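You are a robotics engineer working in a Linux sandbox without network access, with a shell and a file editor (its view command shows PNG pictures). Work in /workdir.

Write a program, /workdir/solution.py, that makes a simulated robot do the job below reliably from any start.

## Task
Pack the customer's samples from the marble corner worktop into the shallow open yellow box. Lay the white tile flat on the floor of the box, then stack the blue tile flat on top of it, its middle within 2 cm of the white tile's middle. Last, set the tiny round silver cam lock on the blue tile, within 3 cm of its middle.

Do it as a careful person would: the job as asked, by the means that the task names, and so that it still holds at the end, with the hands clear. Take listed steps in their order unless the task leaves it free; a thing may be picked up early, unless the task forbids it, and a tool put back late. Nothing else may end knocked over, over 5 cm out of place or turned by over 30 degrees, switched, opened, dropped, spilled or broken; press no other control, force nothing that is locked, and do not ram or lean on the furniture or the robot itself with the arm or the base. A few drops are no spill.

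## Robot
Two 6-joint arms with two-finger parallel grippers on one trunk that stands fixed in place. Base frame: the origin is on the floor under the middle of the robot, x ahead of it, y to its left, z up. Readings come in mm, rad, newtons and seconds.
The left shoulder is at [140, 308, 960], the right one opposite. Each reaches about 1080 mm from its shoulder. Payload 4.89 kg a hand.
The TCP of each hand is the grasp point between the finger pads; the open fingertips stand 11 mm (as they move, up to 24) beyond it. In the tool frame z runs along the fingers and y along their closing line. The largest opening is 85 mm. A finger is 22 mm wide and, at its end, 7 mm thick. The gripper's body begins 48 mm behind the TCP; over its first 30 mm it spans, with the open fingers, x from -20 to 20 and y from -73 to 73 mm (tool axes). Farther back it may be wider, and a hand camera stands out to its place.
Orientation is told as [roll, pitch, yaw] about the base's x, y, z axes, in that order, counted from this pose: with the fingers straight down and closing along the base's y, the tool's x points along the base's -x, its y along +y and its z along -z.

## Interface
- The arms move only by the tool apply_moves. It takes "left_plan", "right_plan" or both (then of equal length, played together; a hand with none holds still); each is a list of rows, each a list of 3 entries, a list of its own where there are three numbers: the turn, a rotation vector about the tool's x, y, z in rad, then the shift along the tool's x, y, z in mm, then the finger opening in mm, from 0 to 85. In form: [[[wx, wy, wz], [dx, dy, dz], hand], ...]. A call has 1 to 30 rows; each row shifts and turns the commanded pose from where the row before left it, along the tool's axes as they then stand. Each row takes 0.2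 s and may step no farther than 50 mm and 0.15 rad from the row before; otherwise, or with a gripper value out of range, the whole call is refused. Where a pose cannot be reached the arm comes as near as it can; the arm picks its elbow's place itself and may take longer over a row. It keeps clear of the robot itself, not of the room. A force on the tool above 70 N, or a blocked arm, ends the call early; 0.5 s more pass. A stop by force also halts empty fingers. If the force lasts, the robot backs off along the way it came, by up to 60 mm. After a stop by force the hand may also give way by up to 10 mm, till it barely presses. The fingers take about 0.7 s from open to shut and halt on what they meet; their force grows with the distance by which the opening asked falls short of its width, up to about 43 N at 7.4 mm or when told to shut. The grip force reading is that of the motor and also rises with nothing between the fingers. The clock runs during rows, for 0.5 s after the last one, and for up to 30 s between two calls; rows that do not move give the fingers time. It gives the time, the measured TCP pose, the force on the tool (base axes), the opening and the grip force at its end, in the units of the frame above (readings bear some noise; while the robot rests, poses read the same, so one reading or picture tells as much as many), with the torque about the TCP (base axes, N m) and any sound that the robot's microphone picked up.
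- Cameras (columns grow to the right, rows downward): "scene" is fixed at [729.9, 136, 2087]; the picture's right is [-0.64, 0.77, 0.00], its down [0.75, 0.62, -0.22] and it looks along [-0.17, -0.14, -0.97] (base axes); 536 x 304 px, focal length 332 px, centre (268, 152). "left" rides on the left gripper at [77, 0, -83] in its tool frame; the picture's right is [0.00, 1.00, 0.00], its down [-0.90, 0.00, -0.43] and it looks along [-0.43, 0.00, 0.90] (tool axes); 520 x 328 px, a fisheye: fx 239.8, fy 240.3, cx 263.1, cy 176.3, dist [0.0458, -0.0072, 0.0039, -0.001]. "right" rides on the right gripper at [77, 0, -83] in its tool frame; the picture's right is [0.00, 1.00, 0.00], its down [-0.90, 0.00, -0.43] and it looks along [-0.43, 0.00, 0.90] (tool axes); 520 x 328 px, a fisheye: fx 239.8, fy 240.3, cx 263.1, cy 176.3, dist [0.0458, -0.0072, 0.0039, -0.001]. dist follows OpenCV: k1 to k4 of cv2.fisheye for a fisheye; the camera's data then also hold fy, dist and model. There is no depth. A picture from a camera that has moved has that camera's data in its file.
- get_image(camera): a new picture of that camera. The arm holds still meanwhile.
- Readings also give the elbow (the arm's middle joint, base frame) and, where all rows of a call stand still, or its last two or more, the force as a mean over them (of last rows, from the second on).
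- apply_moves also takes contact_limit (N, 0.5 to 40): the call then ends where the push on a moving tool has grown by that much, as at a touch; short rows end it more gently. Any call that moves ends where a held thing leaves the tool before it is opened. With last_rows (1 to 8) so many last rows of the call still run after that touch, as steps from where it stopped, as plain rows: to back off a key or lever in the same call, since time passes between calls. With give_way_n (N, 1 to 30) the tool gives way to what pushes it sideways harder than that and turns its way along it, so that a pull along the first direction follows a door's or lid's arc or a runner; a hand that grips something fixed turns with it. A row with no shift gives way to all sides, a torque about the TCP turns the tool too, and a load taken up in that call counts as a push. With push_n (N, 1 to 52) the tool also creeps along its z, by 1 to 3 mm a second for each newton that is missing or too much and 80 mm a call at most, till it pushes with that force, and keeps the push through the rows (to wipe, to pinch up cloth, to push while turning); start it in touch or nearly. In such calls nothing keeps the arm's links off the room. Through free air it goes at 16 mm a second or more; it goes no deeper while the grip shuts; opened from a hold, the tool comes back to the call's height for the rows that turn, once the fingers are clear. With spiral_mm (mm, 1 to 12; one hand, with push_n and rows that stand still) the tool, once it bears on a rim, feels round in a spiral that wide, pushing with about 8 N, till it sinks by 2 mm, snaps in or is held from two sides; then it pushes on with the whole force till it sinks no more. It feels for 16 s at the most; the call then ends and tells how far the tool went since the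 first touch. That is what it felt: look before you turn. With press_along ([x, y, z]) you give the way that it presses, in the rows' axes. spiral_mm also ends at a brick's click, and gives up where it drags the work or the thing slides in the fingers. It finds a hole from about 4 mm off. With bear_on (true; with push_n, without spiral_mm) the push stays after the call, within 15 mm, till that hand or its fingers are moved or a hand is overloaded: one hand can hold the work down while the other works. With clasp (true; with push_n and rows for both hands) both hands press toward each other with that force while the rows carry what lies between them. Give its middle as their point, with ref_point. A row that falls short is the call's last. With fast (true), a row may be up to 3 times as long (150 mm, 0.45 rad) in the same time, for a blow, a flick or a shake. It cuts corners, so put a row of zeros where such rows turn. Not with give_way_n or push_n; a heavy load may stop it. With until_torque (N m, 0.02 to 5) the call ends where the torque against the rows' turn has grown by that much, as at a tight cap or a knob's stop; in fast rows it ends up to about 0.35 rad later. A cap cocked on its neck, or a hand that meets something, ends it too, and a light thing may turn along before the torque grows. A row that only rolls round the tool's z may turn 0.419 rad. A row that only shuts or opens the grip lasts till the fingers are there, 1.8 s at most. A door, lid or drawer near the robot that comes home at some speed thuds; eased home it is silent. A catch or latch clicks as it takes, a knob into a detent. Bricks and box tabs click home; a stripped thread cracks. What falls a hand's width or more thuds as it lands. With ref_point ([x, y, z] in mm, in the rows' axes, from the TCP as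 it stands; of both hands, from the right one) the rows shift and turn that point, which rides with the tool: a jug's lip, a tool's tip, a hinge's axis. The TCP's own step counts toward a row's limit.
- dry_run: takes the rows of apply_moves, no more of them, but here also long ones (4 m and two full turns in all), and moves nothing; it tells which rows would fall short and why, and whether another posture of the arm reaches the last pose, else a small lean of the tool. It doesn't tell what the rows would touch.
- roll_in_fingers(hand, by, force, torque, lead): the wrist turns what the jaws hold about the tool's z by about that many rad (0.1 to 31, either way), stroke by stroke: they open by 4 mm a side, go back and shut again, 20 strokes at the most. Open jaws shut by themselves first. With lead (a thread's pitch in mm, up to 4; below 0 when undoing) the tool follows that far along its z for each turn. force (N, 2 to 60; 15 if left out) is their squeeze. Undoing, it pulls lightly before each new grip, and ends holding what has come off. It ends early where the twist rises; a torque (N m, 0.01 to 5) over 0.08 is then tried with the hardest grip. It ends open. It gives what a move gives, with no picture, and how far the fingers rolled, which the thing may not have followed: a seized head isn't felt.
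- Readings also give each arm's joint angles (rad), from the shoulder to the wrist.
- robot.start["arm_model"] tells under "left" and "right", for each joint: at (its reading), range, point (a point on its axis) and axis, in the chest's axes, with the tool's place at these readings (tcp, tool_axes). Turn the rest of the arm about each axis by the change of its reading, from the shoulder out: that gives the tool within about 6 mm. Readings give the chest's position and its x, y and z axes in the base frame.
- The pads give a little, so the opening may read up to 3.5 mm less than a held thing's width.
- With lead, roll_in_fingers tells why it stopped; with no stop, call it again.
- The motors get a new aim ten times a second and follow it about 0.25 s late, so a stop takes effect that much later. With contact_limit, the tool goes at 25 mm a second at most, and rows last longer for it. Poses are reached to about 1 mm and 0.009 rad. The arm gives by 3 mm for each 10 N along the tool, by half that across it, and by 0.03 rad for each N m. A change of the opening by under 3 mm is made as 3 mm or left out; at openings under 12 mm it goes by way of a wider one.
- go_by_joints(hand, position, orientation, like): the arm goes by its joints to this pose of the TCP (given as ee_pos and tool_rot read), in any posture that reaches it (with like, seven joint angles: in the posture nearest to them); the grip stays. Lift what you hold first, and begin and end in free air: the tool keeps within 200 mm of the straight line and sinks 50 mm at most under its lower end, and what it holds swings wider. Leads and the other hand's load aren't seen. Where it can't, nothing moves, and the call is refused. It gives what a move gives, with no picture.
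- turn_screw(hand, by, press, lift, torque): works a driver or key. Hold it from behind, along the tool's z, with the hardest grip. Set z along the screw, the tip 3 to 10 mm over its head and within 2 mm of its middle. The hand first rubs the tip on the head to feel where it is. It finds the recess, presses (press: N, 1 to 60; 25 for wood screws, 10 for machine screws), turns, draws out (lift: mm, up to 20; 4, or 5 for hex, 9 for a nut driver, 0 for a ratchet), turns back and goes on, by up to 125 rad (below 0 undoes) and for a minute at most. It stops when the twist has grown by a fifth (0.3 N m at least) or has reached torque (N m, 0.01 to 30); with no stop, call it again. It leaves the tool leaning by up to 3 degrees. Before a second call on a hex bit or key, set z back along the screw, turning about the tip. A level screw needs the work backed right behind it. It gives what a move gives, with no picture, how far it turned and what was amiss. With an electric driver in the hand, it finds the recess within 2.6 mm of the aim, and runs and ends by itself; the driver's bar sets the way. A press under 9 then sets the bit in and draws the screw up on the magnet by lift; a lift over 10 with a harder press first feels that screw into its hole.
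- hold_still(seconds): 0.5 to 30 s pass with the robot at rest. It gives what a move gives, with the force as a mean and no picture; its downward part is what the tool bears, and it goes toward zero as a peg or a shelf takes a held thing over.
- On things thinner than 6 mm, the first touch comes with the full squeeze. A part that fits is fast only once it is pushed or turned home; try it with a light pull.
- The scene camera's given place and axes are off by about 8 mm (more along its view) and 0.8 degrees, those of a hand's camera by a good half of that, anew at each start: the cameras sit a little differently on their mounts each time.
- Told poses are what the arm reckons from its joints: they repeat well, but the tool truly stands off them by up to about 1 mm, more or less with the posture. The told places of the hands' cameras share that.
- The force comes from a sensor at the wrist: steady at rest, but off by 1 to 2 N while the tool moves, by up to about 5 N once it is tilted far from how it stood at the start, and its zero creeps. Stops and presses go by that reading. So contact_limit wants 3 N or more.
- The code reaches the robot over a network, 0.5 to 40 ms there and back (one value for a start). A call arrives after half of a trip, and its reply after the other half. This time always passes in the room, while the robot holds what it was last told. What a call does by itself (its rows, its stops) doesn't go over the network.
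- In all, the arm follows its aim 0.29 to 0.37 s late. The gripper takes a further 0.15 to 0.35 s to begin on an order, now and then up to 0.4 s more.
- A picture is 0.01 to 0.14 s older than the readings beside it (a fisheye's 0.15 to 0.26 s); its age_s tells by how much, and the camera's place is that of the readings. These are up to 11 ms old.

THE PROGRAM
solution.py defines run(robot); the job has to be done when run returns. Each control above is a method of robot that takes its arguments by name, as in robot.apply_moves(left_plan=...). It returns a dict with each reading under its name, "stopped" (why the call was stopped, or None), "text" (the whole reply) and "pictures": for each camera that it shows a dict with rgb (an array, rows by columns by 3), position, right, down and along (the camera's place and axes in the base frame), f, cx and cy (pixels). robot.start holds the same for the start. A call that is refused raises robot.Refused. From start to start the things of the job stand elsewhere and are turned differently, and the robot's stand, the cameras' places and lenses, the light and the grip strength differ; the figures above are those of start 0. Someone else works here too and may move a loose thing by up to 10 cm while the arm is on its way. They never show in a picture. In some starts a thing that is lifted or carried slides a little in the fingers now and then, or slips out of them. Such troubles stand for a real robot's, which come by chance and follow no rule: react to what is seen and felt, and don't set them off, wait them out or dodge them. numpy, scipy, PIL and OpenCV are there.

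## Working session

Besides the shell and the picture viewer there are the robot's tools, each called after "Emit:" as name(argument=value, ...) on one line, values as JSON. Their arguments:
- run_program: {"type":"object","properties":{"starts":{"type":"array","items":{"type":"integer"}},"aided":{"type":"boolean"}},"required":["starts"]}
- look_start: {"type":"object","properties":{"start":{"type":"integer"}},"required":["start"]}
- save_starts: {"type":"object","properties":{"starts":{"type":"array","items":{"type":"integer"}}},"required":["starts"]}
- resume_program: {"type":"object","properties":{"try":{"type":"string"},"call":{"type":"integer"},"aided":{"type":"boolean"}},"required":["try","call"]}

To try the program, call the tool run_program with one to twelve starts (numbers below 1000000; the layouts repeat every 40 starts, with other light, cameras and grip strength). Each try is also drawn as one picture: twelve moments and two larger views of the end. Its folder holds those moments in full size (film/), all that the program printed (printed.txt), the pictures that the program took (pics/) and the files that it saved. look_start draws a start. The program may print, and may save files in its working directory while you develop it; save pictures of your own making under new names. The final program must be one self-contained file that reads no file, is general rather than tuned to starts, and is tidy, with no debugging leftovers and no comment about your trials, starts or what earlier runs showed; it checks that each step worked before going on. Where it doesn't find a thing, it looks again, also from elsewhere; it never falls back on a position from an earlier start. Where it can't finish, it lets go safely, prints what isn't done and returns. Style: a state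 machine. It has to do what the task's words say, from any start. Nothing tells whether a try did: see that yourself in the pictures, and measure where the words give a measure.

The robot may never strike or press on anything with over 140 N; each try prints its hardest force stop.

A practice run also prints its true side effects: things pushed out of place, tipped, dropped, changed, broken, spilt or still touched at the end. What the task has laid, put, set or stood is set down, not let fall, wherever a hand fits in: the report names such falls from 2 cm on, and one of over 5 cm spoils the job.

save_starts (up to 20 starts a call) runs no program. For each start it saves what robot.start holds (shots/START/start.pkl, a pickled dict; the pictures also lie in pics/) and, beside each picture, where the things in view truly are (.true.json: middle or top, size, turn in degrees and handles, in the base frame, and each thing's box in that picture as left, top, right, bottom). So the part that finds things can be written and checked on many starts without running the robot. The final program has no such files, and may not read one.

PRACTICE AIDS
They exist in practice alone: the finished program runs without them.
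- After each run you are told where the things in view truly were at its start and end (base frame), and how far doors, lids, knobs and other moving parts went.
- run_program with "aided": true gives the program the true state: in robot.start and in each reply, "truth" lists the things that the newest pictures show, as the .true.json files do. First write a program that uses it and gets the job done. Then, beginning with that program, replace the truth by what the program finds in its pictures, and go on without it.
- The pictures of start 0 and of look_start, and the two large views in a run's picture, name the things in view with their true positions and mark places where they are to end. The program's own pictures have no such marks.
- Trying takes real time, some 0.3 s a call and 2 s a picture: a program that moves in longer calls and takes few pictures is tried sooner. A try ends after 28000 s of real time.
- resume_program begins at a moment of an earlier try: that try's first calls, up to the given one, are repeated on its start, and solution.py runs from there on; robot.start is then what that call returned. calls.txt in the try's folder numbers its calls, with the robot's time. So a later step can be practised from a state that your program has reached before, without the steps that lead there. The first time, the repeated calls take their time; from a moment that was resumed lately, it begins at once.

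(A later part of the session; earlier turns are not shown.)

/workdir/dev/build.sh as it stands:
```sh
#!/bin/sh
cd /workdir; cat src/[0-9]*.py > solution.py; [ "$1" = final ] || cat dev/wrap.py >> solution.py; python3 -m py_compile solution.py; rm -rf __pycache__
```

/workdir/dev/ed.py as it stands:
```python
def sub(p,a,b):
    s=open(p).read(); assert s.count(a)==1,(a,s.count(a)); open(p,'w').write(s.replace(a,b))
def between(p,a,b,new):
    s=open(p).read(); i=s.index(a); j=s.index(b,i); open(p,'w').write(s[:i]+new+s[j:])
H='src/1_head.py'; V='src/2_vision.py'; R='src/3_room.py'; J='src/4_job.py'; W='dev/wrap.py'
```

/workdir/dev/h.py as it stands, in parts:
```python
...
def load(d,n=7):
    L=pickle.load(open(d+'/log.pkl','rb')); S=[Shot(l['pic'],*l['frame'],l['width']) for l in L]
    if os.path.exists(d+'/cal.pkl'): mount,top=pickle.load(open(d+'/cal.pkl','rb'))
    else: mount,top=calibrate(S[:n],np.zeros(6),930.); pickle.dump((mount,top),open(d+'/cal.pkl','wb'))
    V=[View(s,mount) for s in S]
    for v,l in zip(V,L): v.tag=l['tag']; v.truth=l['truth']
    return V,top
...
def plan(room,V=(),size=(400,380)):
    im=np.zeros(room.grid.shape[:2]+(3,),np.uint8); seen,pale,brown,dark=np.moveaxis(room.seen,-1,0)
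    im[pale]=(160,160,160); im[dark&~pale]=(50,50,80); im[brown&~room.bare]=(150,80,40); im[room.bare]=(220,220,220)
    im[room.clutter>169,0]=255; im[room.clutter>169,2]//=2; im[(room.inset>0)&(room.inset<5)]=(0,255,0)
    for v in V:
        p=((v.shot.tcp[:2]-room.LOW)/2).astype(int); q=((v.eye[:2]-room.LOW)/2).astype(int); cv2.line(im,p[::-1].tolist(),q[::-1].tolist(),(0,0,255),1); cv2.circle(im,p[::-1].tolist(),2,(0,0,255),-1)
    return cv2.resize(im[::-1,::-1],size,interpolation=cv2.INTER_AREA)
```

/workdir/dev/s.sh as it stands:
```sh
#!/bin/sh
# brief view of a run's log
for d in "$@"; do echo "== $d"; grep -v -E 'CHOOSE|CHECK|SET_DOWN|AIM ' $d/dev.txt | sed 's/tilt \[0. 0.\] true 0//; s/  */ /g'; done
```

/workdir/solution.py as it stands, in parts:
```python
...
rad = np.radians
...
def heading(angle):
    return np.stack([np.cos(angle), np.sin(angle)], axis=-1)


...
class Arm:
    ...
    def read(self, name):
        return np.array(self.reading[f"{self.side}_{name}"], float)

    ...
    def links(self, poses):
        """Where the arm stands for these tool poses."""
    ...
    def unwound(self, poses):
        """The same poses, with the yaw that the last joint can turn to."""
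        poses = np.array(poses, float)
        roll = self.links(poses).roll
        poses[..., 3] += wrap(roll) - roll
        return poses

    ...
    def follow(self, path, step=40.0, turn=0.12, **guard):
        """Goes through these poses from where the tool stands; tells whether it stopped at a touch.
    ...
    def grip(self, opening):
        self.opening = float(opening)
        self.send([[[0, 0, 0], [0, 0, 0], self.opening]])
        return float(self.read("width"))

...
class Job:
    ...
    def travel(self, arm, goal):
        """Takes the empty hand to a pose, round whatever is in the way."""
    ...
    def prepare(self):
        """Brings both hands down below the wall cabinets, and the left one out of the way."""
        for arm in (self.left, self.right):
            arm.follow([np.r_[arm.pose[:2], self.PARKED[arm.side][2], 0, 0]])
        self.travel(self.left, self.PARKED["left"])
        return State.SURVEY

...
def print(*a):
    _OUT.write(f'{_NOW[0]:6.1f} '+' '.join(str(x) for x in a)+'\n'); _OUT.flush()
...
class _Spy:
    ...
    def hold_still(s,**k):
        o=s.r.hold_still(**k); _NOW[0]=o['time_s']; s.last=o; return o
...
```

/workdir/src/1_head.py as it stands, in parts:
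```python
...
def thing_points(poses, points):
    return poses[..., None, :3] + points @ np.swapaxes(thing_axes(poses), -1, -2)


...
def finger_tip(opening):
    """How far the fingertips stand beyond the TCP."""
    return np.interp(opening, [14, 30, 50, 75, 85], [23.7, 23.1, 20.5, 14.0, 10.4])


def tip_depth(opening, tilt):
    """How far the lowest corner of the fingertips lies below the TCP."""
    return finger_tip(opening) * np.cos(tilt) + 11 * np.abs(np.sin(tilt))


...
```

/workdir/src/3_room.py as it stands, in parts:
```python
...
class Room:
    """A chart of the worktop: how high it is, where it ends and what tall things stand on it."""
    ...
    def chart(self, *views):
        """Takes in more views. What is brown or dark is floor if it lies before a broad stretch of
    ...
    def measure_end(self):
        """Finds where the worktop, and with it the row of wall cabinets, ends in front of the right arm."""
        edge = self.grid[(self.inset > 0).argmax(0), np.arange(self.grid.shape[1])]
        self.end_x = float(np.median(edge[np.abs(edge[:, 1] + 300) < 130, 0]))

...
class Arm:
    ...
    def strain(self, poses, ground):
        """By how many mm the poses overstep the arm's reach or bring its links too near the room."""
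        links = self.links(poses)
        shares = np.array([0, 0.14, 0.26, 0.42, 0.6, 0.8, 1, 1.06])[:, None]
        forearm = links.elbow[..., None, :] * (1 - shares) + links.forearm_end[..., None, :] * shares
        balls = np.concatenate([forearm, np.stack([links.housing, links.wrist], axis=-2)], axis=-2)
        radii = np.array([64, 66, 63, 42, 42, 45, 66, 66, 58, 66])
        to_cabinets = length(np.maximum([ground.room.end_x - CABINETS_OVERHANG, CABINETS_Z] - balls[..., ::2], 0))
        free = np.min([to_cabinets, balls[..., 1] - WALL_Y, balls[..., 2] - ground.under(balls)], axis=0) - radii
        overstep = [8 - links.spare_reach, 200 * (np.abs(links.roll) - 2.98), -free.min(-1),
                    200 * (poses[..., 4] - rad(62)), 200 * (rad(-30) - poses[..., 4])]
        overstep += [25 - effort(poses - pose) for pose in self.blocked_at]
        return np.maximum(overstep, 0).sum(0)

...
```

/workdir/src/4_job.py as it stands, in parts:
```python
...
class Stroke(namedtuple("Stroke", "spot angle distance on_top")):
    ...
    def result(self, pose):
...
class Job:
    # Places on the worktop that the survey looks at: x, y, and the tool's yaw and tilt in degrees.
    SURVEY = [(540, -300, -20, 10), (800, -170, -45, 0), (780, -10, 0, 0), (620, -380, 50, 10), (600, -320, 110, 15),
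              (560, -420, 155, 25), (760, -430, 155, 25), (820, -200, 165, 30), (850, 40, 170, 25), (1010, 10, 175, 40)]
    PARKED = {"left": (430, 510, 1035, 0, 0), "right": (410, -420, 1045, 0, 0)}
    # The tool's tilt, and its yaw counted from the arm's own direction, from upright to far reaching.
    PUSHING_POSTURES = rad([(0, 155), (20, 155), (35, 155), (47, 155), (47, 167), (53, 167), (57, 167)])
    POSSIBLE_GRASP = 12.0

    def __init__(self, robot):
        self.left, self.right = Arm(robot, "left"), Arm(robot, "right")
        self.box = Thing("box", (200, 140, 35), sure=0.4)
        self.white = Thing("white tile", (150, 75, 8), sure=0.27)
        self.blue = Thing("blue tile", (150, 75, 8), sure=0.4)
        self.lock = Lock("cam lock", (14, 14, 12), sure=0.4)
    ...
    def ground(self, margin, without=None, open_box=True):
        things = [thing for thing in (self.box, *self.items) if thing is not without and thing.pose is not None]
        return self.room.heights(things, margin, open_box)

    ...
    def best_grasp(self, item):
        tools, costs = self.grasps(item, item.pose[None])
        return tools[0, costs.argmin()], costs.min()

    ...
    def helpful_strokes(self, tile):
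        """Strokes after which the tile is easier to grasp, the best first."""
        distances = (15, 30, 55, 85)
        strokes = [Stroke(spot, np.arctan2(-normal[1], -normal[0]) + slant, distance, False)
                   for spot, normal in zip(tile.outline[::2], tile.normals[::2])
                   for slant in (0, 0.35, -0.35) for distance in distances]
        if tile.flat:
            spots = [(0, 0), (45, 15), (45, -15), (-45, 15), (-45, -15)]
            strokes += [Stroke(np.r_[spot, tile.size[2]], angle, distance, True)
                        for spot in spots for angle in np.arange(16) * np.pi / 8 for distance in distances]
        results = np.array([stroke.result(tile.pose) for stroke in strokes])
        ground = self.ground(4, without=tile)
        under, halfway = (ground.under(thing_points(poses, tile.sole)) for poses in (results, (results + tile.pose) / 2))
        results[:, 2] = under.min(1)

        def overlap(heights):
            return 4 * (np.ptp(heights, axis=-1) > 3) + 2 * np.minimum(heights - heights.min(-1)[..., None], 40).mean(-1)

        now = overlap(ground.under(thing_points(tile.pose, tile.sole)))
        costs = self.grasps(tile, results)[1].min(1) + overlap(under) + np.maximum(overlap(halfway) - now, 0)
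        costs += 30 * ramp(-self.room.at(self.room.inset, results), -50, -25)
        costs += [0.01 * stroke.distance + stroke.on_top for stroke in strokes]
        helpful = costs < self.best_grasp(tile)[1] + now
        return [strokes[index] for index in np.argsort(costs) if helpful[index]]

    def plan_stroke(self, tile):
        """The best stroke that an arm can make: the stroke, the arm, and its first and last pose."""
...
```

Emit:
run_program(starts=[19,6,7,10,17,12,46,47,52,54], aided=true)

```text
start 19: the program ran to its end; ended at 107 s after 51 calls; force stops 0; side effects: none; picture: runs/027_start19/film.png
truly, at the start (base frame, mm): wall tile middle [1034.0, 38.0, 934.0], turned 175.0 degrees; kit tray top [708.0, -257.0, 934.0], turned -153.0 degrees; wall tile middle [861.0, -15.0, 934.0], turned -90.0 degrees; cam lock middle [768.0, -422.0, 936.0], turned 84.0 degrees; kit tray middle [708.0, -257.0, 947.0], turned -153.0 degrees; left base top drawer middle [598.0, -343.0, 787.0], slid to 0.0 (shut 0.0, open 380.0)
truly, at the end (base frame, mm): wall tile middle [1111.0, 1.0, 934.0], turned 172.0 degrees; kit tray top [708.0, -257.0, 934.0], turned -153.0 degrees; wall tile middle [861.0, -15.0, 934.0], turned -90.0 degrees; cam lock middle [768.0, -422.0, 936.0], turned 84.0 degrees; kit tray middle [708.0, -257.0, 947.0], turned -153.0 degrees; left base top drawer middle [598.0, -343.0, 787.0], slid to 0.0 (shut 0.0, open 380.0); faucet carton middle [1075.0, -390.0, 1005.0], turned 171.0 degrees
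truly, parts that move: left base top drawer slides from 0 (shut) to 380 (open) mm: 0 at the start, 0 to 0 on the way, 0 at the end
   SHORT right [ 410. -420. 1045.    0.    0.] [-2.1  / Not packed as asked: white tile, blue tile, cam lock. | cpu 20 pushes 2 surveys 1 end 460.0

start 6: the program ran to its end; ended at 203 s after 120 calls; force stops 0; side effects: none; picture: runs/027_start6/film.png
truly, at the start (base frame, mm): wall tile middle [987.0, 49.0, 934.0], turned 75.0 degrees; kit tray top [733.0, -423.0, 934.0], turned 73.0 degrees; wall tile middle [764.0, -230.0, 934.0], turned -90.0 degrees; cam lock middle [586.0, -345.0, 936.0], turned 157.0 degrees
truly, at the end (base frame, mm): wall tile middle [733.0, -424.0, 938.0], turned -18.0 degrees; kit tray top [733.0, -423.0, 934.0], turned 73.0 degrees; wall tile middle [733.0, -423.0, 946.0], turned -18.0 degrees; cam lock middle [733.0, -422.0, 956.0], turned 169.0 degrees; kit tray middle [733.0, -423.0, 947.0], turned 73.0 degrees; left base top drawer middle [598.0, -343.0, 787.0], slid to 0.0 (shut 0.0, open 380.0); faucet carton middle [1087.0, -390.0, 1005.0], turned 171.0 degrees; hinge plate middle [795.0, -448.0, 1412.0], turned -176.0 degrees; hinge plate middle [797.0, -515.0, 1412.0], turned -180.0 degrees; electrical box middle [871.0, -478.0, 1438.0], turned 177.0 degrees
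truly, parts that move: left base top drawer slides from 0 (shut) to 380 (open) mm: 0 at the start, 0 to 0 on the way, 0 at the end; left base middle drawer slides from 0 (shut) to 380 (open) mm: 0 at the start, 0 to 0 on the way, 0 at the end
A finger came down on the blue tile or on something b / Both tiles and the cam lock are packed. | cpu 27 pushes 1 surveys 1 end 464.0

start 7: the program ran to its end; ended at 275 s after 180 calls; force stops 0; side effects: none; picture: runs/027_start7/film.png
truly, at the start (base frame, mm): wall tile middle [752.0, 53.0, 934.0], turned 67.0 degrees; kit tray top [477.0, -210.0, 934.0], turned 132.0 degrees; wall tile middle [755.0, -292.0, 934.0], turned -90.0 degrees; cam lock middle [677.0, -431.0, 936.0], turned 37.0 degrees; kit tray middle [477.0, -210.0, 947.0], turned 132.0 degrees; left base top drawer middle [498.0, -343.0, 787.0], slid to 0.0 (shut 0.0, open 380.0)
truly, at the end (base frame, mm): wall tile middle [476.0, -209.0, 938.0], turned 41.0 degrees; kit tray top [477.0, -210.0, 934.0], turned 132.0 degrees; wall tile middle [477.0, -209.0, 946.0], turned -139.0 degrees; cam lock middle [477.0, -208.0, 956.0], turned 55.0 degrees; kit tray middle [477.0, -210.0, 947.0], turned 132.0 degrees; left base top drawer middle [498.0, -343.0, 787.0], slid to 0.0 (shut 0.0, open 380.0)
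truly, parts that move: left base top drawer slides from 0 (shut) to 380 (open) mm: 0 at the start, 0 to 0 on the way, 0 at the end; right sink cupboard door turns from 0 (shut) to 100 (open) degrees: 0 at the start, 0 to 0 on the way, 0 at the end; left base middle drawer slides from 0 (shut) to 380 (open) mm: 0 at the start, 0 to 0 on the way, 0 at the end
The white tile slipped out of the fingers. / A finger came down on the white tile or on something  / The white tile slipped out of the fingers. / The blue tile slipped out of the fingers. / The blue tile slipped out of the fingers. / The blue tile slipped out of the fingers. / A move in RECOVER failed: stopped in row 2 (right han / Both tiles and the cam lock are packed. | cpu 39 pushes 0 surveys 1 end 360.0

start 10: the program ran to its end; ended at 164 s after 107 calls; force stops 0; side effects: none; picture: runs/027_start10/film.png
truly, at the start (base frame, mm): wall tile middle [894.0, 66.0, 934.0], turned -75.0 degrees; kit tray top [624.0, -338.0, 934.0], turned -52.0 degrees; wall tile middle [904.0, -158.0, 934.0], turned -90.0 degrees; cam lock middle [819.0, -418.0, 936.0], turned 107.0 degrees; kit tray middle [624.0, -338.0, 947.0], turned -52.0 degrees; left base top drawer middle [598.0, -343.0, 787.0], slid to 0.0 (shut 0.0, open 380.0)
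truly, at the end (base frame, mm): wall tile middle [624.0, -337.0, 938.0], turned -142.0 degrees; kit tray top [624.0, -338.0, 934.0], turned -52.0 degrees; wall tile middle [628.0, -342.0, 946.0], turned -142.0 degrees; cam lock middle [627.0, -344.0, 956.0], turned 114.0 degrees; kit tray middle [624.0, -338.0, 947.0], turned -52.0 degrees; left base top drawer middle [598.0, -343.0, 787.0], slid to 0.0 (shut 0.0, open 380.0)
truly, parts that move: left base top drawer slides from 0 (shut) to 380 (open) mm: 0 at the start, 0 to 0 on the way, 0 at the end; left base middle drawer slides from 0 (shut) to 380 (open) mm: 0 at the start, 0 to 0 on the way, 0 at the end
A finger came down on the blue tile or on something b / Both tiles and the cam lock are packed. | cpu 23 pushes 0 surveys 1 end 462.0

start 17: the program ran to its end; ended at 290 s after 197 calls; force stops 0; side effects: none; picture: runs/027_start17/film.png
truly, at the start (base frame, mm): wall tile middle [909.0, 67.0, 934.0], turned -114.0 degrees; kit tray top [645.0, -412.0, 934.0], turned 115.0 degrees; wall tile middle [953.0, -183.0, 934.0], turned -90.0 degrees; cam lock middle [807.0, -158.0, 936.0], turned 171.0 degrees; kit tray middle [645.0, -412.0, 947.0], turned 115.0 degrees; left base top drawer middle [598.0, -343.0, 787.0], slid to 0.0 (shut 0.0, open 380.0)
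truly, at the end (base frame, mm): wall tile middle [646.0, -416.0, 938.0], turned -156.0 degrees; kit tray top [645.0, -412.0, 934.0], turned 115.0 degrees; wall tile middle [647.0, -417.0, 946.0], turned -155.0 degrees; cam lock middle [648.0, -419.0, 956.0], turned 173.0 degrees; kit tray middle [645.0, -412.0, 947.0], turned 115.0 degrees; left base top drawer middle [598.0, -343.0, 787.0], slid to 0.0 (shut 0.0, open 380.0); hinge plate middle [795.0, -448.0, 1412.0], turned -176.0 degrees
truly, parts that move: left base top drawer slides from 0 (shut) to 380 (open) mm: 0 at the start, 0 to 0 on the way, 0 at the end
The white tile slipped out of the fingers. / The white tile slipped out of the fingers. / The blue tile slipped out of the fingers. / The blue tile slipped out of the fingers. / The cam lock slipped out of the fingers. / Both tiles and the cam lock are packed. | cpu 41 pushes 0 surveys 1 end 462.0

start 12: the program ran to its end; ended at 162 s after 106 calls; force stops 0; side effects: none; picture: runs/027_start12/film.png
truly, at the start (base frame, mm): wall tile middle [851.0, 97.0, 934.0], turned -4.0 degrees; kit tray top [794.0, -311.0, 934.0], turned -1.0 degrees; wall tile middle [934.0, -56.0, 934.0], turned -90.0 degrees
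truly, at the end (base frame, mm): wall tile middle [794.0, -311.0, 938.0], turned -91.0 degrees; kit tray top [794.0, -311.0, 934.0], turned -1.0 degrees; wall tile middle [796.0, -309.0, 946.0], turned -91.0 degrees; cam lock middle [796.0, -309.0, 956.0], turned 57.0 degrees; kit tray middle [794.0, -311.0, 947.0], turned -1.0 degrees; faucet carton middle [1042.0, -423.0, 1005.0], turned 171.0 degrees; left base top drawer middle [597.0, -344.0, 787.0], slid to 0.0 (shut 0.0, open 380.0); hinge plate middle [795.0, -448.0, 1412.0], turned -176.0 degrees; hinge plate middle [797.0, -516.0, 1412.0], turned -180.0 degrees; electrical box middle [870.0, -478.0, 1438.0], turned 177.0 degrees
truly, parts that move: left base top drawer slides from 0 (shut) to 380 (open) mm: 0 at the start, 0 to 0 on the way, 0 at the end; right sink cupboard door turns from 0 (shut) to 100 (open) degrees: 0 at the start, 0 to 0 on the way, 0 at the end
A finger came down on the white tile or on something  / Both tiles and the cam lock are packed. | cpu 22 pushes 0 surveys 1 end 464.0

start 46: the program ran to its end; ended at 193 s after 114 calls; force stops 0; side effects: none; picture: runs/027_start46/film.png
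truly, at the start (base frame, mm): wall tile middle [987.0, 49.0, 934.0], turned 75.0 degrees; kit tray top [733.0, -423.0, 934.0], turned 73.0 degrees; wall tile middle [764.0, -230.0, 934.0], turned -90.0 degrees; cam lock middle [586.0, -345.0, 936.0], turned 157.0 degrees
truly, at the end (base frame, mm): kit tray top [723.0, -449.0, 934.0], turned 72.0 degrees; wall tile middle [724.0, -445.0, 946.0], turned -19.0 degrees; cam lock middle [725.0, -444.0, 956.0], turned -178.0 degrees; kit tray middle [723.0, -449.0, 947.0], turned 72.0 degrees; left base top drawer middle [598.0, -343.0, 787.0], slid to 0.0 (shut 0.0, open 380.0); faucet carton middle [1087.0, -390.0, 1005.0], turned 171.0 degrees; hinge plate middle [795.0, -448.0, 1412.0], turned -176.0 degrees; hinge plate middle [797.0, -515.0, 1412.0], turned -180.0 degrees
truly, parts that move: left base top drawer slides from 0 (shut) to 380 (open) mm: 0 at the start, 0 to 0 on the way, 0 at the end; left base middle drawer slides from 0 (shut) to 380 (open) mm: 0 at the start, 0 to 0 on the way, 0 at the end
   SHORT left [968.4 118.9 975.5   2.4   0.6] [ 1.6   / Both tiles and the cam lock are packed. | cpu 24 pushes 1 surveys 1 end 462.0

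start 47: the program ran to its end; ended at 159 s after 100 calls; force stops 0; side effects: none; picture: runs/027_start47/film.png
truly, at the start (base frame, mm): wall tile middle [752.0, 53.0, 934.0], turned 67.0 degrees; kit tray top [477.0, -210.0, 934.0], turned 132.0 degrees; wall tile middle [755.0, -292.0, 934.0], turned -90.0 degrees; cam lock middle [677.0, -431.0, 936.0], turned 37.0 degrees; kit tray middle [477.0, -210.0, 947.0], turned 132.0 degrees; left base top drawer middle [498.0, -343.0, 787.0], slid to 0.0 (shut 0.0, open 380.0)
truly, at the end (base frame, mm): wall tile middle [478.0, -212.0, 938.0], turned 42.0 degrees; kit tray top [477.0, -210.0, 934.0], turned 132.0 degrees; wall tile middle [477.0, -213.0, 946.0], turned -139.0 degrees; cam lock middle [478.0, -213.0, 956.0], turned 52.0 degrees; kit tray middle [477.0, -210.0, 947.0], turned 132.0 degrees; left base top drawer middle [498.0, -343.0, 787.0], slid to 0.0 (shut 0.0, open 380.0)
truly, parts that move: left base top drawer slides from 0 (shut) to 380 (open) mm: 0 at the start, 0 to 0 on the way, 0 at the end; right sink cupboard door turns from 0 (shut) to 100 (open) degrees: 0 at the start, 0 to 0 on the way, 0 at the end
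Both tiles and the cam lock are packed. | cpu 22 pushes 0 surveys 1 end 360.0

start 52: the program ran to its end; ended at 341 s after 236 calls; force stops 0; side effects: none; picture: runs/027_start52/film.png
truly, at the start (base frame, mm): wall tile middle [851.0, 97.0, 934.0], turned -4.0 degrees; kit tray top [794.0, -311.0, 934.0], turned -1.0 degrees; wall tile middle [934.0, -56.0, 934.0], turned -90.0 degrees; cam lock middle [656.0, -522.0, 936.0], turned 55.0 degrees; kit tray middle [794.0, -311.0, 947.0], turned -1.0 degrees
truly, at the end (base frame, mm): wall tile middle [793.0, -311.0, 938.0], turned -92.0 degrees; kit tray top [794.0, -311.0, 934.0], turned -1.0 degrees; wall tile middle [797.0, -311.0, 946.0], turned -91.0 degrees; cam lock middle [798.0, -312.0, 956.0], turned 159.0 degrees; kit tray middle [794.0, -311.0, 947.0], turned -1.0 degrees; faucet carton middle [1042.0, -422.0, 1005.0], turned 171.0 degrees; left base top drawer middle [598.0, -343.0, 787.0], slid to 0.0 (shut 0.0, open 380.0)
truly, parts that move: left base top drawer slides from 0 (shut) to 380 (open) mm: 0 at the start, 0 to 0 on the way, 0 at the end; right sink cupboard door turns from 0 (shut) to 100 (open) degrees: 0 at the start, 0 to 0 on the way, 0 at the end
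The white tile slipped out of the fingers. / The blue tile slipped out of the fingers. / The cam lock slipped out of the fingers. / A finger came down on the cam lock or on something be / Both tiles and the cam lock are packed. | cpu 44 pushes 0 surveys 1 end 460.0

start 54: the program ran to its end; ended at 165 s after 98 calls; force stops 0; side effects: none; picture: runs/027_start54/film.png
truly, at the start (base frame, mm): wall tile middle [833.0, 43.0, 934.0], turned 159.0 degrees; kit tray top [561.0, -418.0, 934.0], turned 127.0 degrees; wall tile middle [862.0, -118.0, 934.0], turned -90.0 degrees; cam lock middle [800.0, -209.0, 936.0], turned -105.0 degrees; kit tray middle [561.0, -418.0, 947.0], turned 127.0 degrees; left base top drawer middle [598.0, -343.0, 787.0], slid to 0.0 (shut 0.0, open 380.0)
truly, at the end (base frame, mm): wall tile middle [561.0, -418.0, 938.0], turned -143.0 degrees; kit tray top [561.0, -418.0, 934.0], turned 127.0 degrees; wall tile middle [561.0, -416.0, 946.0], turned -143.0 degrees; cam lock middle [561.0, -416.0, 956.0], turned -96.0 degrees; kit tray middle [561.0, -418.0, 947.0], turned 127.0 degrees; left base top drawer middle [598.0, -343.0, 787.0], slid to 0.0 (shut 0.0, open 380.0)
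truly, parts that move: left base top drawer slides from 0 (shut) to 380 (open) mm: 0 at the start, 0 to 0 on the way, 0 at the end
Both tiles and the cam lock are packed. | cpu 20 pushes 0 surveys 1 end 462.0
```

```bash
cd /workdir; dev/s.sh runs/027_start19 runs/027_start46 | cut -c1-200; dev/s.sh runs/027_start7 | grep -B14 -A14 'RECOVER failed' | cut -c1-260
```

```text
== runs/027_start19
 0.0 PREPARE 
 5.3 SURVEY 
 41.6 find box v9 n10 0.91 [ 706.6 -257.5 931.6] err [ 1.5 -0.1 2.1] 0.2 
 41.6 find white tile v9 n10 0.35 [1030. 38. 931.6] err [ 0.3 -4. 1.6] -0.0 
 41.6 find blue tile v9 n10 0.62 [858. -15.1 931.6] err [-3. -0.1 1.6] 0.1 
 41.6 find cam lock v9 n10 0.61 [ 765.8 -421.8 931.6] err [ 2.2 -0. 1.6] 0.0 
 41.6 LOCATE WHITE 
 64.1 find white tile v10 n1 0.72 [1030.5 36.8 931.6] err [ 1.5 -3.4 1.6] -0.1 
 64.1 PUSH WHITE 
 64.1 push left [-45. -15.] -140.0 (85, True) tilt 53.0 cost now 30.3 expect [975.6 -16.2 72.2]
 72.4 SHORT right [ 410. -420. 1045. 0. 0.] [-2.1 3. -2.4 -0. -0. ]
 81.6 feel False F -0.6 0.2 above end; pose [1031.3 -1.9 958.9] [143.4 53. ]
 88.0 LOCATE WHITE 
 94.6 truth white [1034.0, 38.0, 934.0] -> [1111.0, 1.0, 934.0] 172.0 tilt 0
 94.6 find white tile v11 n1 0.52 [1106.3 0.9 931.6] err [ 0.7 -4.6 1.6] -0.1 
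 97.7 find white tile v12 n2 0.64 [1106.6 0.8 931.6] err [ 0.8 -4.4 1.6] -0.1 
 97.7 PUSH WHITE 
 97.7 GRASP WHITE 
 97.7 FINISH WHITE 
 107.2 Not packed as asked: white tile, blue tile, cam lock.
== runs/027_start46
 0.0 PREPARE 
 4.1 SURVEY 
 37.1 find box v9 n10 0.93 [ 732.7 -421.4 930.8] err [1.4 0.8 1.3] -0.2 
 37.1 find white tile v9 n10 0.30 [985.7 50.3 930.8] err [ 1.6 -0.9 0.8] -0.2 
 37.1 find blue tile v9 n10 0.61 [ 763.8 -228.2 930.8] err [-0.2 1.8 0.8] 0.3 
 37.1 find cam lock v9 n10 0.49 [ 585.8 -342.9 930.8] err [-1.9 -1. 0.8] 0.0 
 37.1 LOCATE WHITE 
 47.3 find white tile v10 n1 0.57 [985.3 51.4 930.8] err [ 2.2 -1.9 0.8] -0.8 
 47.3 PUSH WHITE 
 47.3 push left [ 38.2 -37.5] -126.0 (85, False) tilt 35.0 cost now 23.4 expect [956. 0.9 193.9]
 62.6 SHORT left [968.4 118.9 975.5 2.4 0.6] [ 1.6 2.3 -2.8 0. -0. ]
 64.7 feel True F -0.3 4.0 above end; pose [968.6 120.2 956.5] [135.2 35.1]
 76.5 LOCATE WHITE 
 83.4 truth white [987.0, 49.0, 934.0] -> [979.0, 6.0, 934.0] 102.0 tilt 0
 83.4 find white tile v11 n1 0.53 [977.4 9. 930.8] err [ 1. -3.2 0.8] 0.0 
 91.5 find white tile v12 n2 0.54 [977. 8.1 930.8] err [ 1.5 -2.4 0.8] 0.5 
 91.5 GRASP WHITE 
 96.4 feel False F 2.8 1.5 above end; pose [942.5 0.7 943.1] [ 12.4 -25.1]
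 98.6 CARRY WHITE 
 109.2 held [-25.7 30. -25.2] err [ 1. -0.5 3.5] 0.7 tilt [0.2 0. ] true 3 | box MOVED CARRY 0.32
 109.2 CARRY WHITE 
 116.1 feel True F 1.0 7.6 above end; pose [ 735.2 -412.4 951.6] [-108.2 -25.5]
 122.9 truth white [723.0, -447.0, 975.0] -> [724.0, -448.0, 938.0] -19.0 tilt 0
 122.9 find box v15 n1 0.77 [ 723.3 -448.1 930.8] err [ 1. -0. 1.3] -0.4 
 122.9 find white tile v15 n1 0.46 [ 722.8 -445.6 934.8] err [1.8 1.9 0.8] 0.3 
 122.9 LOCATE BLUE 
 130.8 find blue tile v16 n1 0.86 [ 763.4 -228.6 930.8] err [-0.6 1.4 0.8] 0.1 
 130.8 GRASP BLUE 
 135.8 feel True F 0.9 1.8 above end; pose [ 763.3 -228.8 939.7] [0.3 0.1]
 138.0 CARRY BLUE 
 149.2 feel True F 0.5 5.7 above end; pose [ 723.1 -445.9 956.4] [71.5 0. ]
 156.6 truth blue [724.0, -445.0, 980.0] -> [724.0, -445.0, 946.0] -19.0 tilt 0
 156.6 find box v18 n1 0.63 [ 724. -448.2 930.8] err [ 1.1 -0.7 1.3] -0.7 
 156.6 find blue tile v18 n1 0.83 [ 724.6 -444.1 942.8] err [ 1. -0.2 0.8] 0.2 
 156.6 LOCATE CAM 
 160.7 find cam lock v19 n1 0.64 [ 586.2 -342.9 930.8] err [-2. -0.6 0.8] 0.0 
 164.5 inspect v20 True 0.91 0.43 up True 180.0 err [-2.2 -1.1 0.8] 0.0 
 164.5 GRASP CAM 
 170.9 feel True F 1.5 2.5 above end; pose [ 585.9 -342.6 952.3] [ 0.2 -0.1]
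 173.3 CARRY CAM 
 181.5 feel True F 0.8 5.8 above end; pose [ 724.7 -444.1 973.9] [11.1 0. ]
 187.1 truth lock [725.0, -444.0, 981.0] -> [725.0, -444.0, 956.0] -178.0 tilt 0
 187.1 find box v22 n1 0.63 [ 723.5 -447.6 930.8] err [ 1.5 -0. 1.3] -0.4 
 187.1 find blue tile v22 n1 0.81 [ 724.2 -443.7 942.8] err [1.3 0.3 0.8] 0.4 
 187.1 find cam lock v22 n1 0.89 [ 724.1 -442.7 950.8] err [-1.3 -0.9 0.8] 0.0 
 190.7 inspect v23 True 0.98 0.47 up True 180.0 err [-1.7 0.4 0.8] 0.0 
 190.7 FINISH CAM 
 193.2 Both tiles and the cam lock are packed.
 196.9 STOP row 4 (right hand): the held thing left the tool; t [604.3, -344.3, 988.7] [ -0.1 0. -48.2] w 60.1 was 75.2 F [0.8, -0.5, -0.1]
 196.9 The blue tile slipped out of the fingers.
 196.9 RECOVER BLUE 
 202.4 find box v27 n1 0.62 [ 476. -208.9 931.3] err [ 1.5 -0. 1.8] -0.4 
 202.4 find white tile v27 n1 0.57 [ 475.6 -207.1 935.3] err [ 1.7 -1. 1.3] 0.3 
 207.9 find blue tile v28 n1 0.78 [ 604.3 -344.3 931.3] err [-1.7 0.6 1.3] -0.2 
 207.9 LOCATE BLUE 
 210.5 find blue tile v29 n1 0.75 [ 604.3 -344.2 931.3] err [-1.8 0.7 1.3] -0.1 
 210.5 GRASP BLUE 
 215.3 feel True F 0.9 2.3 above end; pose [ 604.2 -344.6 940.7] [-48.1 0. ]
 217.8 CARRY BLUE 
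 226.5 The blue tile slipped out of the fingers.
 226.5 RECOVER BLUE 
 227.5 STOP row 2 (right hand): the held thing left the tool; t [475.4, -206.3, 990.3] [ 0. 0. -48.6] w 56.4 was None F [0.0, -0.4, -0.4]
 228.8 A move in RECOVER failed: stopped in row 2 (right hand): the held thing left the tool; the commanded pose is now the measured one
 228.8 RECOVER BLUE 
 234.9 truth blue [478.0, -208.0, 974.0] -> [477.0, -209.0, 946.0] -139.0 tilt 0
 234.9 find box v31 n1 0.63 [ 476.6 -208.9 931.3] err [ 1. -0.4 1.8] -0.8 
 234.9 find blue tile v31 n1 0.66 [ 476.8 -207.7 943.3] err [-1.1 0.7 1.3] 0.2 
 234.9 LOCATE CAM 
 242.2 find cam lock v32 n1 0.61 [ 676.5 -433.7 931.3] err [-1.9 2. 1.3] 0.0 
 245.2 inspect v33 True 0.89 0.41 up True 180.0 err [ 2. -0.9 1.3] 0.0 
 245.2 GRASP CAM 
 250.5 feel True F 0.9 2.6 above end; pose [ 676.6 -428.9 953. ] [0. 0.2]
 252.7 CARRY CAM 
 263.6 feel True F 1.0 6.1 above end; pose [ 476.7 -207.8 974.6] [11.2 -0.2]
 269.1 truth lock [477.0, -207.0, 980.0] -> [477.0, -208.0, 956.0] 55.0 tilt 0
 269.1 find box v35 n1 0.60 [ 476.2 -209. 931.3] err [ 1.3 -0.1 1.8] -0.3 
 269.1 find blue tile v35 n1 0.70 [ 476.6 -207.6 943.3] err [-1.3 0.6 1.3] 0.1 
```

View /workdir/runs/027_start19/film.png

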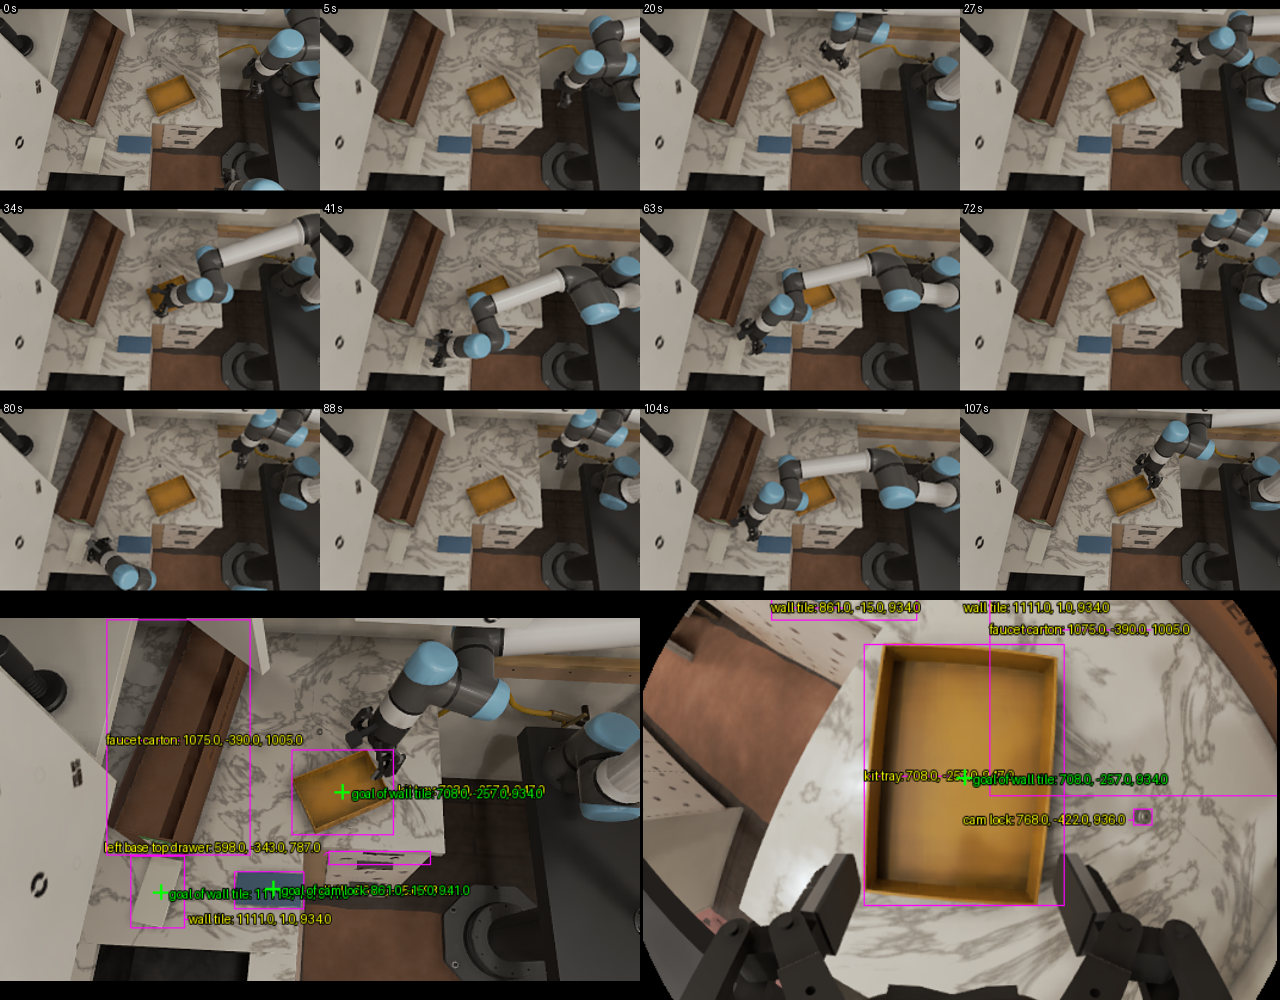

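```bash
cd /workdir; dev/build.sh final; cat >> solution.py <<'EOF'

def run(robot):
    np.set_printoptions(suppress=True, precision=2, linewidth=200)
    job=Job(robot); job.prepare(); arm=job.left; arm.grip(0)
    print(robot.start['arm_model']['left']['range'], arm.upper_arm, arm.forearm, arm.link, arm.hand, arm.offset)
    az=rad(-19); tilt=rad(55)
    def pose(r): return arm.unwound(np.r_[arm.base[:2]+r*heading(az), 1000, az+rad(167), tilt])
    job.travel(arm, pose(950))
    for r in (1050,1062,1068,1072,1076,1080,1084,1090):
        p=pose(r); arm.follow([p],step=15); a=arm.pose
        arm.reading=robot.hold_still(seconds=1.0)
        print(r,'spare',arm.links(p).spare_reach.round(1),'err',(a-p)*[1,1,1,57,57],(arm.pose-p)*[1,1,1,57,57],'elbow',arm.read('joint angles')[3], arm.links(arm.pose).spare_reach.round(1))
    arm.follow([pose(950)])
EOF
```

```text
(no output)
```

Emit:
run_program(starts=[19], aided=true)

```text
start 19: the program ran to its end; ended at 35 s after 22 calls; force stops 0; side effects: none; picture: runs/028_start19/film.png
truly, at the start (base frame, mm): wall tile middle [1034.0, 38.0, 934.0], turned 175.0 degrees; kit tray top [708.0, -257.0, 934.0], turned -153.0 degrees; wall tile middle [861.0, -15.0, 934.0], turned -90.0 degrees; cam lock middle [768.0, -422.0, 936.0], turned 84.0 degrees; kit tray middle [708.0, -257.0, 947.0], turned -153.0 degrees; left base top drawer middle [598.0, -343.0, 787.0], slid to 0.0 (shut 0.0, open 380.0)
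truly, at the end (base frame, mm): wall tile middle [1034.0, 38.0, 934.0], turned 175.0 degrees; kit tray top [708.0, -257.0, 934.0], turned -153.0 degrees; wall tile middle [861.0, -15.0, 934.0], turned -90.0 degrees; cam lock middle [768.0, -422.0, 936.0], turned 84.0 degrees; kit tray middle [708.0, -257.0, 947.0], turned -153.0 degrees; left base top drawer middle [598.0, -343.0, 787.0], slid to 0.0 (shut 0.0, open 380.0)
truly, parts that move: left base top drawer slides from 0 (shut) to 380 (open) mm: 0 at the start, 0 to 0 on the way, 0 at the end
[[-2.96706, 2.96706], [-1.65806, 1.95477], [0.0, 0.0], [0.03491, 2.86234], [-1.15192, 4.76475], [-2.96706, 2.96706], [-3.05433, 3.05433]] 424.9913870416689 392.05497874198124 99.99086000000005 242.03217999999998 -133.96008999999998
1050 spare 24.4 err [-0.49 -0.45  0.6  -0.29 -0.11] [-0.29 -0.15  0.4  -0.29  0.  ] elbow 0.494 24.4
1062 spare 12.3 err [ 0.26 -0.05  0.1   0.28  0.  ] [0.36 0.25 0.   0.28 0.23] elbow 0.344 12.6
1068 spare 6.3 err [-0.11  0.11  0.3  -0.29 -0.17] [-0.01  0.31  0.3  -0.29 -0.11] elbow 0.246 6.0
1072 spare 2.3 err [ 0.1  -0.39 -0.7  -0.29 -0.22] [ 0.1  -0.19 -0.2  -0.29 -0.11] elbow 0.141 1.8
1076 spare -1.7 err [-1.68  0.11  0.2   0.34  0.17] [-1.68  0.11  0.    0.34  0.17] elbow 0.04 0.4
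1080 spare -5.8 err [-5.46  1.41  0.    0.34  0.17] [-5.46  1.41  0.    0.34  0.17] elbow 0.04 0.4
1084 spare -9.8 err [-9.24  2.72  0.    0.34  0.17] [-9.24  2.72  0.    0.34  0.17] elbow 0.04 0.4
1090 spare -15.8 err [-14.92   4.67   0.     0.34   0.17] [-14.92   4.67   0.     0.34   0.17] elbow 0.04 0.4
```

```bash
cd /workdir; cat > /tmp/e.py <<'EOF'
exec(open('dev/ed.py').read())
sub(R,"[8 - links.spare_reach,","[2 - links.spare_reach,")
sub(J,"spots = [(0, 0), (45, 15), (45, -15), (-45, 15), (-45, -15)]","spots = [(0, 0)] + [(end * x, side * y) for x, y in ((45, 15), (65, 27)) for end in (1, -1) for side in (1, -1)]")
EOF
python3 /tmp/e.py; cat > /tmp/t1.py <<'EOF'
exec(open('dev/h.py').read())
class R: Refused=KeyError; start=pickle.load(open('shots/19/start.pkl','rb'))
V,top=load('runs/027_start19'); job=Job(R); job.room=Room(top); job.room.chart(*V); job.room.measure_end()
job.box.pose=np.r_[708,-257,top,rad(-153),0,0]; job.white.pose=np.r_[1106.6,.8,top,rad(82),0,0]; job.blue.pose=np.r_[858,-15,top,0,0,0]
t0=time.time(); st=job.helpful_strokes(job.white); print(len(st), job.best_grasp(job.white)[1], time.time()-t0)
for i,s in enumerate(st):
    if s.on_top and abs(s.spot[0])>60 and s.distance==85: print(i,s, s.result(job.white.pose), thing_points(job.white.pose,s.spot[None]))
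print(job.plan_stroke(job.white),time.time()-t0)
arm=job.left; g=job.ground(3,without=job.white)
for t in (53,55,57,59,61):
    tilt=rad(t); spot=np.array([1089,69,top+8]); yaw=np.arctan2(*(spot[:2]-arm.base[:2])[::-1])
    for side in (1,-1):
        y=yaw+side*rad(167); p=arm.unwound(np.r_[spot[:2]+heading(y)*(finger_tip(0)*np.sin(tilt)-11*np.cos(tilt)),spot[2]+2+tip_depth(0,tilt),y,tilt]); L=arm.links(p)
        print(t,side,arm.strain(p,g).round(1),'spare',L.spare_reach.round(1),'roll',L.roll.round(2),'housing',L.housing,'end',L.forearm_end)
im=plan(job.room,size=(580,550))
for th in (job.white,job.blue,job.box):
    for p in thing_points(th.pose,th.outline):
        q=((p[:2]-job.room.LOW)/2).astype(int); cv2.circle(im,(579-int(q[1]),549-int(q[0])),1,(0,0,255),-1)
cv2.imwrite('dev/o.png',im[...,::-1])
EOF
python3 /tmp/t1.py
```

```text
465 37.56180241910387 2.3531553745269775
10 Stroke(spot=array([-65.,  27.,   8.]), angle=np.float64(1.1780972450961724), distance=85, on_top=True) [1051.21   29.84  931.61    1.11    0.      0.  ] [[1070.82  -59.81  939.61]]
11 Stroke(spot=array([-65., -27.,   8.]), angle=np.float64(1.1780972450961724), distance=85, on_top=True) [1051.02   46.58  931.61    1.18    0.      0.  ] [[1124.29  -67.33  939.61]]
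17 Stroke(spot=array([-65.,  27.,   8.]), angle=np.float64(0.7853981633974483), distance=85, on_top=True) [1072.91   54.98  931.61    1.11    0.      0.  ] [[1070.82  -59.81  939.61]]
24 Stroke(spot=array([-65., -27.,   8.]), angle=np.float64(0.7853981633974483), distance=85, on_top=True) [1065.27   70.62  931.61    1.29    0.      0.  ] [[1124.29  -67.33  939.61]]
34 Stroke(spot=array([-65., -27.,   8.]), angle=np.float64(1.5707963267948966), distance=85, on_top=True) [1044.44   15.33  931.61    1.11    0.      0.  ] [[1124.29  -67.33  939.61]]
36 Stroke(spot=array([-65.,  27.,   8.]), angle=np.float64(0.39269908169872414), distance=85, on_top=True) [1099.67   72.42  931.61    1.18    0.      0.  ] [[1070.82  -59.81  939.61]]
37 Stroke(spot=array([65., 27.,  8.]), angle=np.float64(1.5707963267948966), distance=85, on_top=True) [1041.06   19.92  931.61    1.72    0.      0.  ] [[1088.91   68.93  939.61]]
44 Stroke(spot=array([65., 27.,  8.]), angle=np.float64(1.1780972450961724), distance=85, on_top=True) [1047.25   48.87  931.61    1.64    0.      0.  ] [[1088.91   68.93  939.61]]
52 Stroke(spot=array([65., 27.,  8.]), angle=np.float64(0.7853981633974483), distance=85, on_top=True) [1062.88   70.98  931.61    1.54    0.      0.  ] [[1088.91   68.93  939.61]]
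69 Stroke(spot=array([ 65., -27.,   8.]), angle=np.float64(1.1780972450961724), distance=85, on_top=True) [1054.34   35.12  931.61    1.76    0.      0.  ] [[1142.38   61.41  939.61]]
120 Stroke(spot=array([-65.,  27.,   8.]), angle=np.float64(1.5707963267948966), distance=85, on_top=True) [1038.33    0.49  931.61    1.15    0.      0.  ] [[1070.82  -59.81  939.61]]
160 Stroke(spot=array([ 65., -27.,   8.]), angle=np.float64(0.7853981633974483), distance=85, on_top=True) [1073.78   60.62  931.61    1.72    0.      0.  ] [[1142.38   61.41  939.61]]
252 Stroke(spot=array([65., 27.,  8.]), angle=np.float64(5.890486225480862), distance=85, on_top=True) [1135.18   71.59  931.61    1.22    0.      0.  ] [[1088.91   68.93  939.61]]
268 Stroke(spot=array([65., 27.,  8.]), angle=np.float64(5.497787143782138), distance=85, on_top=True) [1154.64   49.26  931.61    1.15    0.      0.  ] [[1088.91   68.93  939.61]]
270 Stroke(spot=array([65., 27.,  8.]), angle=np.float64(5.105088062083414), distance=85, on_top=True) [1166.3    19.39  931.61    1.11    0.      0.  ] [[1088.91   68.93  939.61]]
299 Stroke(spot=array([-65., -27.,   8.]), angle=np.float64(1.9634954084936207), distance=85, on_top=True) [1046.9   -17.79  931.61    1.11    0.      0.  ] [[1124.29  -67.33  939.61]]
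302 Stroke(spot=array([ 65., -27.,   8.]), angle=np.float64(1.5707963267948966), distance=85, on_top=True) [1042.85    3.96  931.61    1.75    0.      0.  ] [[1142.38   61.41  939.61]]
303 Stroke(spot=array([-65., -27.,   8.]), angle=np.float64(5.890486225480862), distance=85, on_top=True) [1133.     67.74  931.61    1.69    0.      0.  ] [[1124.29  -67.33  939.61]]
305 Stroke(spot=array([ 65., -27.,   8.]), angle=np.float64(5.105088062083414), distance=85, on_top=True) [1176.9    30.65  931.61    1.22    0.      0.  ] [[1142.38   61.41  939.61]]
309 Stroke(spot=array([ 65., -27.,   8.]), angle=np.float64(5.497787143782138), distance=85, on_top=True) [1167.98   56.21  931.61    1.32    0.      0.  ] [[1142.38   61.41  939.61]]
327 Stroke(spot=array([ 65., -27.,   8.]), angle=np.float64(0.39269908169872414), distance=85, on_top=True) [1098.64   76.72  931.61    1.64    0.      0.  ] [[1142.38   61.41  939.61]]
330 Stroke(spot=array([-65., -27.,   8.]), angle=np.float64(5.497787143782138), distance=85, on_top=True) [1153.92   43.6   931.61    1.75    0.      0.  ] [[1124.29  -67.33  939.61]]
331 Stroke(spot=array([-65.,  27.,   8.]), angle=np.float64(5.497787143782138), distance=85, on_top=True) [1165.58   56.52  931.61    1.57    0.      0.  ] [[1070.82  -59.81  939.61]]
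334 Stroke(spot=array([-65., -27.,   8.]), angle=np.float64(5.105088062083414), distance=85, on_top=True) [1167.85   13.45  931.61    1.76    0.      0.  ] [[1124.29  -67.33  939.61]]
342 Stroke(spot=array([-65.,  27.,   8.]), angle=np.float64(5.890486225480862), distance=85, on_top=True) [1149.76   74.02  931.61    1.43    0.      0.  ] [[1070.82  -59.81  939.61]]
344 Stroke(spot=array([ 65., -27.,   8.]), angle=np.float64(5.890486225480862), distance=85, on_top=True) [1149.76   74.03  931.61    1.43    0.      0.  ] [[1142.38   61.41  939.61]]
347 Stroke(spot=array([65., 27.,  8.]), angle=np.float64(1.9634954084936207), distance=85, on_top=True) [1045.35  -11.85  931.61    1.76    0.      0.  ] [[1088.91   68.93  939.61]]
354 Stroke(spot=array([-65.,  27.,   8.]), angle=np.float64(5.105088062083414), distance=85, on_top=True) [1172.65   29.48  931.61    1.69    0.      0.  ] [[1070.82  -59.81  939.61]]
399 Stroke(spot=array([ 65., -27.,   8.]), angle=np.float64(4.71238898038469), distance=85, on_top=True) [1174.87    1.11  931.61    1.15    0.      0.  ] [[1142.38   61.41  939.61]]
427 Stroke(spot=array([-65.,  27.,   8.]), angle=np.float64(1.9634954084936207), distance=85, on_top=True) [1036.3   -29.05  931.61    1.22    0.      0.  ] [[1070.82  -59.81  939.61]]
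442 Stroke(spot=array([-65.,  27.,   8.]), angle=np.float64(0.0), distance=85, on_top=True) [1126.77   79.35  931.61    1.29    0.      0.  ] [[1070.82  -59.81  939.61]]
None 7.651682615280151
53 1 2.4 spare -0.4 roll 2.87 housing [ 825.66  188.58 1002.56] end [ 867.7   318.31 1033.35]
53 -1 22.4 spare -3.5 roll -3.06 housing [801.99 109.13 998.85] end [ 856.    234.08 1030.7 ]
55 1 0.0 spare 3.2 roll 2.88 housing [824.55 190.9  992.2 ] end [ 865.15  320.88 1023.87]
55 -1 20.4 spare 0.0 roll -3.07 housing [800.11 108.88 988.68] end [ 853.14  234.05 1021.36]
57 1 7.8 spare 6.4 roll 2.89 housing [823.8  193.11 981.76] end [ 862.92  323.33 1014.28]
57 -1 29.3 spare 3.1 roll -3.07 housing [798.59 108.58 978.45] end [ 850.59  233.97 1011.92]
59 1 18.4 spare 9.2 roll 2.9 housing [823.41 195.18 971.26] end [ 861.03  325.64 1004.59]
59 -1 40.3 spare 5.8 roll -3.07 housing [797.43 108.22 968.18] end [ 848.37  233.84 1002.39]
61 1 28.9 spare 11.4 roll 2.92 housing [823.39 197.13 960.71] end [859.48 327.82 994.81]
61 -1 51.3 spare 8.1 roll -3.08 housing [796.62 107.8  957.87] end [846.48 233.66 992.79]
```

```bash
cd /workdir; sed -i 's/(47, 167), (53, 167), (57, 167)\]/(47, 167), (52, 167), (55, 167)]/' src/4_job.py; python3 /tmp/t1.py | grep -A1 '^(Stroke'; dev/build.sh; python3 dev/simpush.py 2 12 | grep -E 'NONE|( \S+){14}'
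```

```text
100 [1048.   52.  111.] [931. -17.] 37 lT30 35 NONE at [1033.   63.  117.] 4s
```

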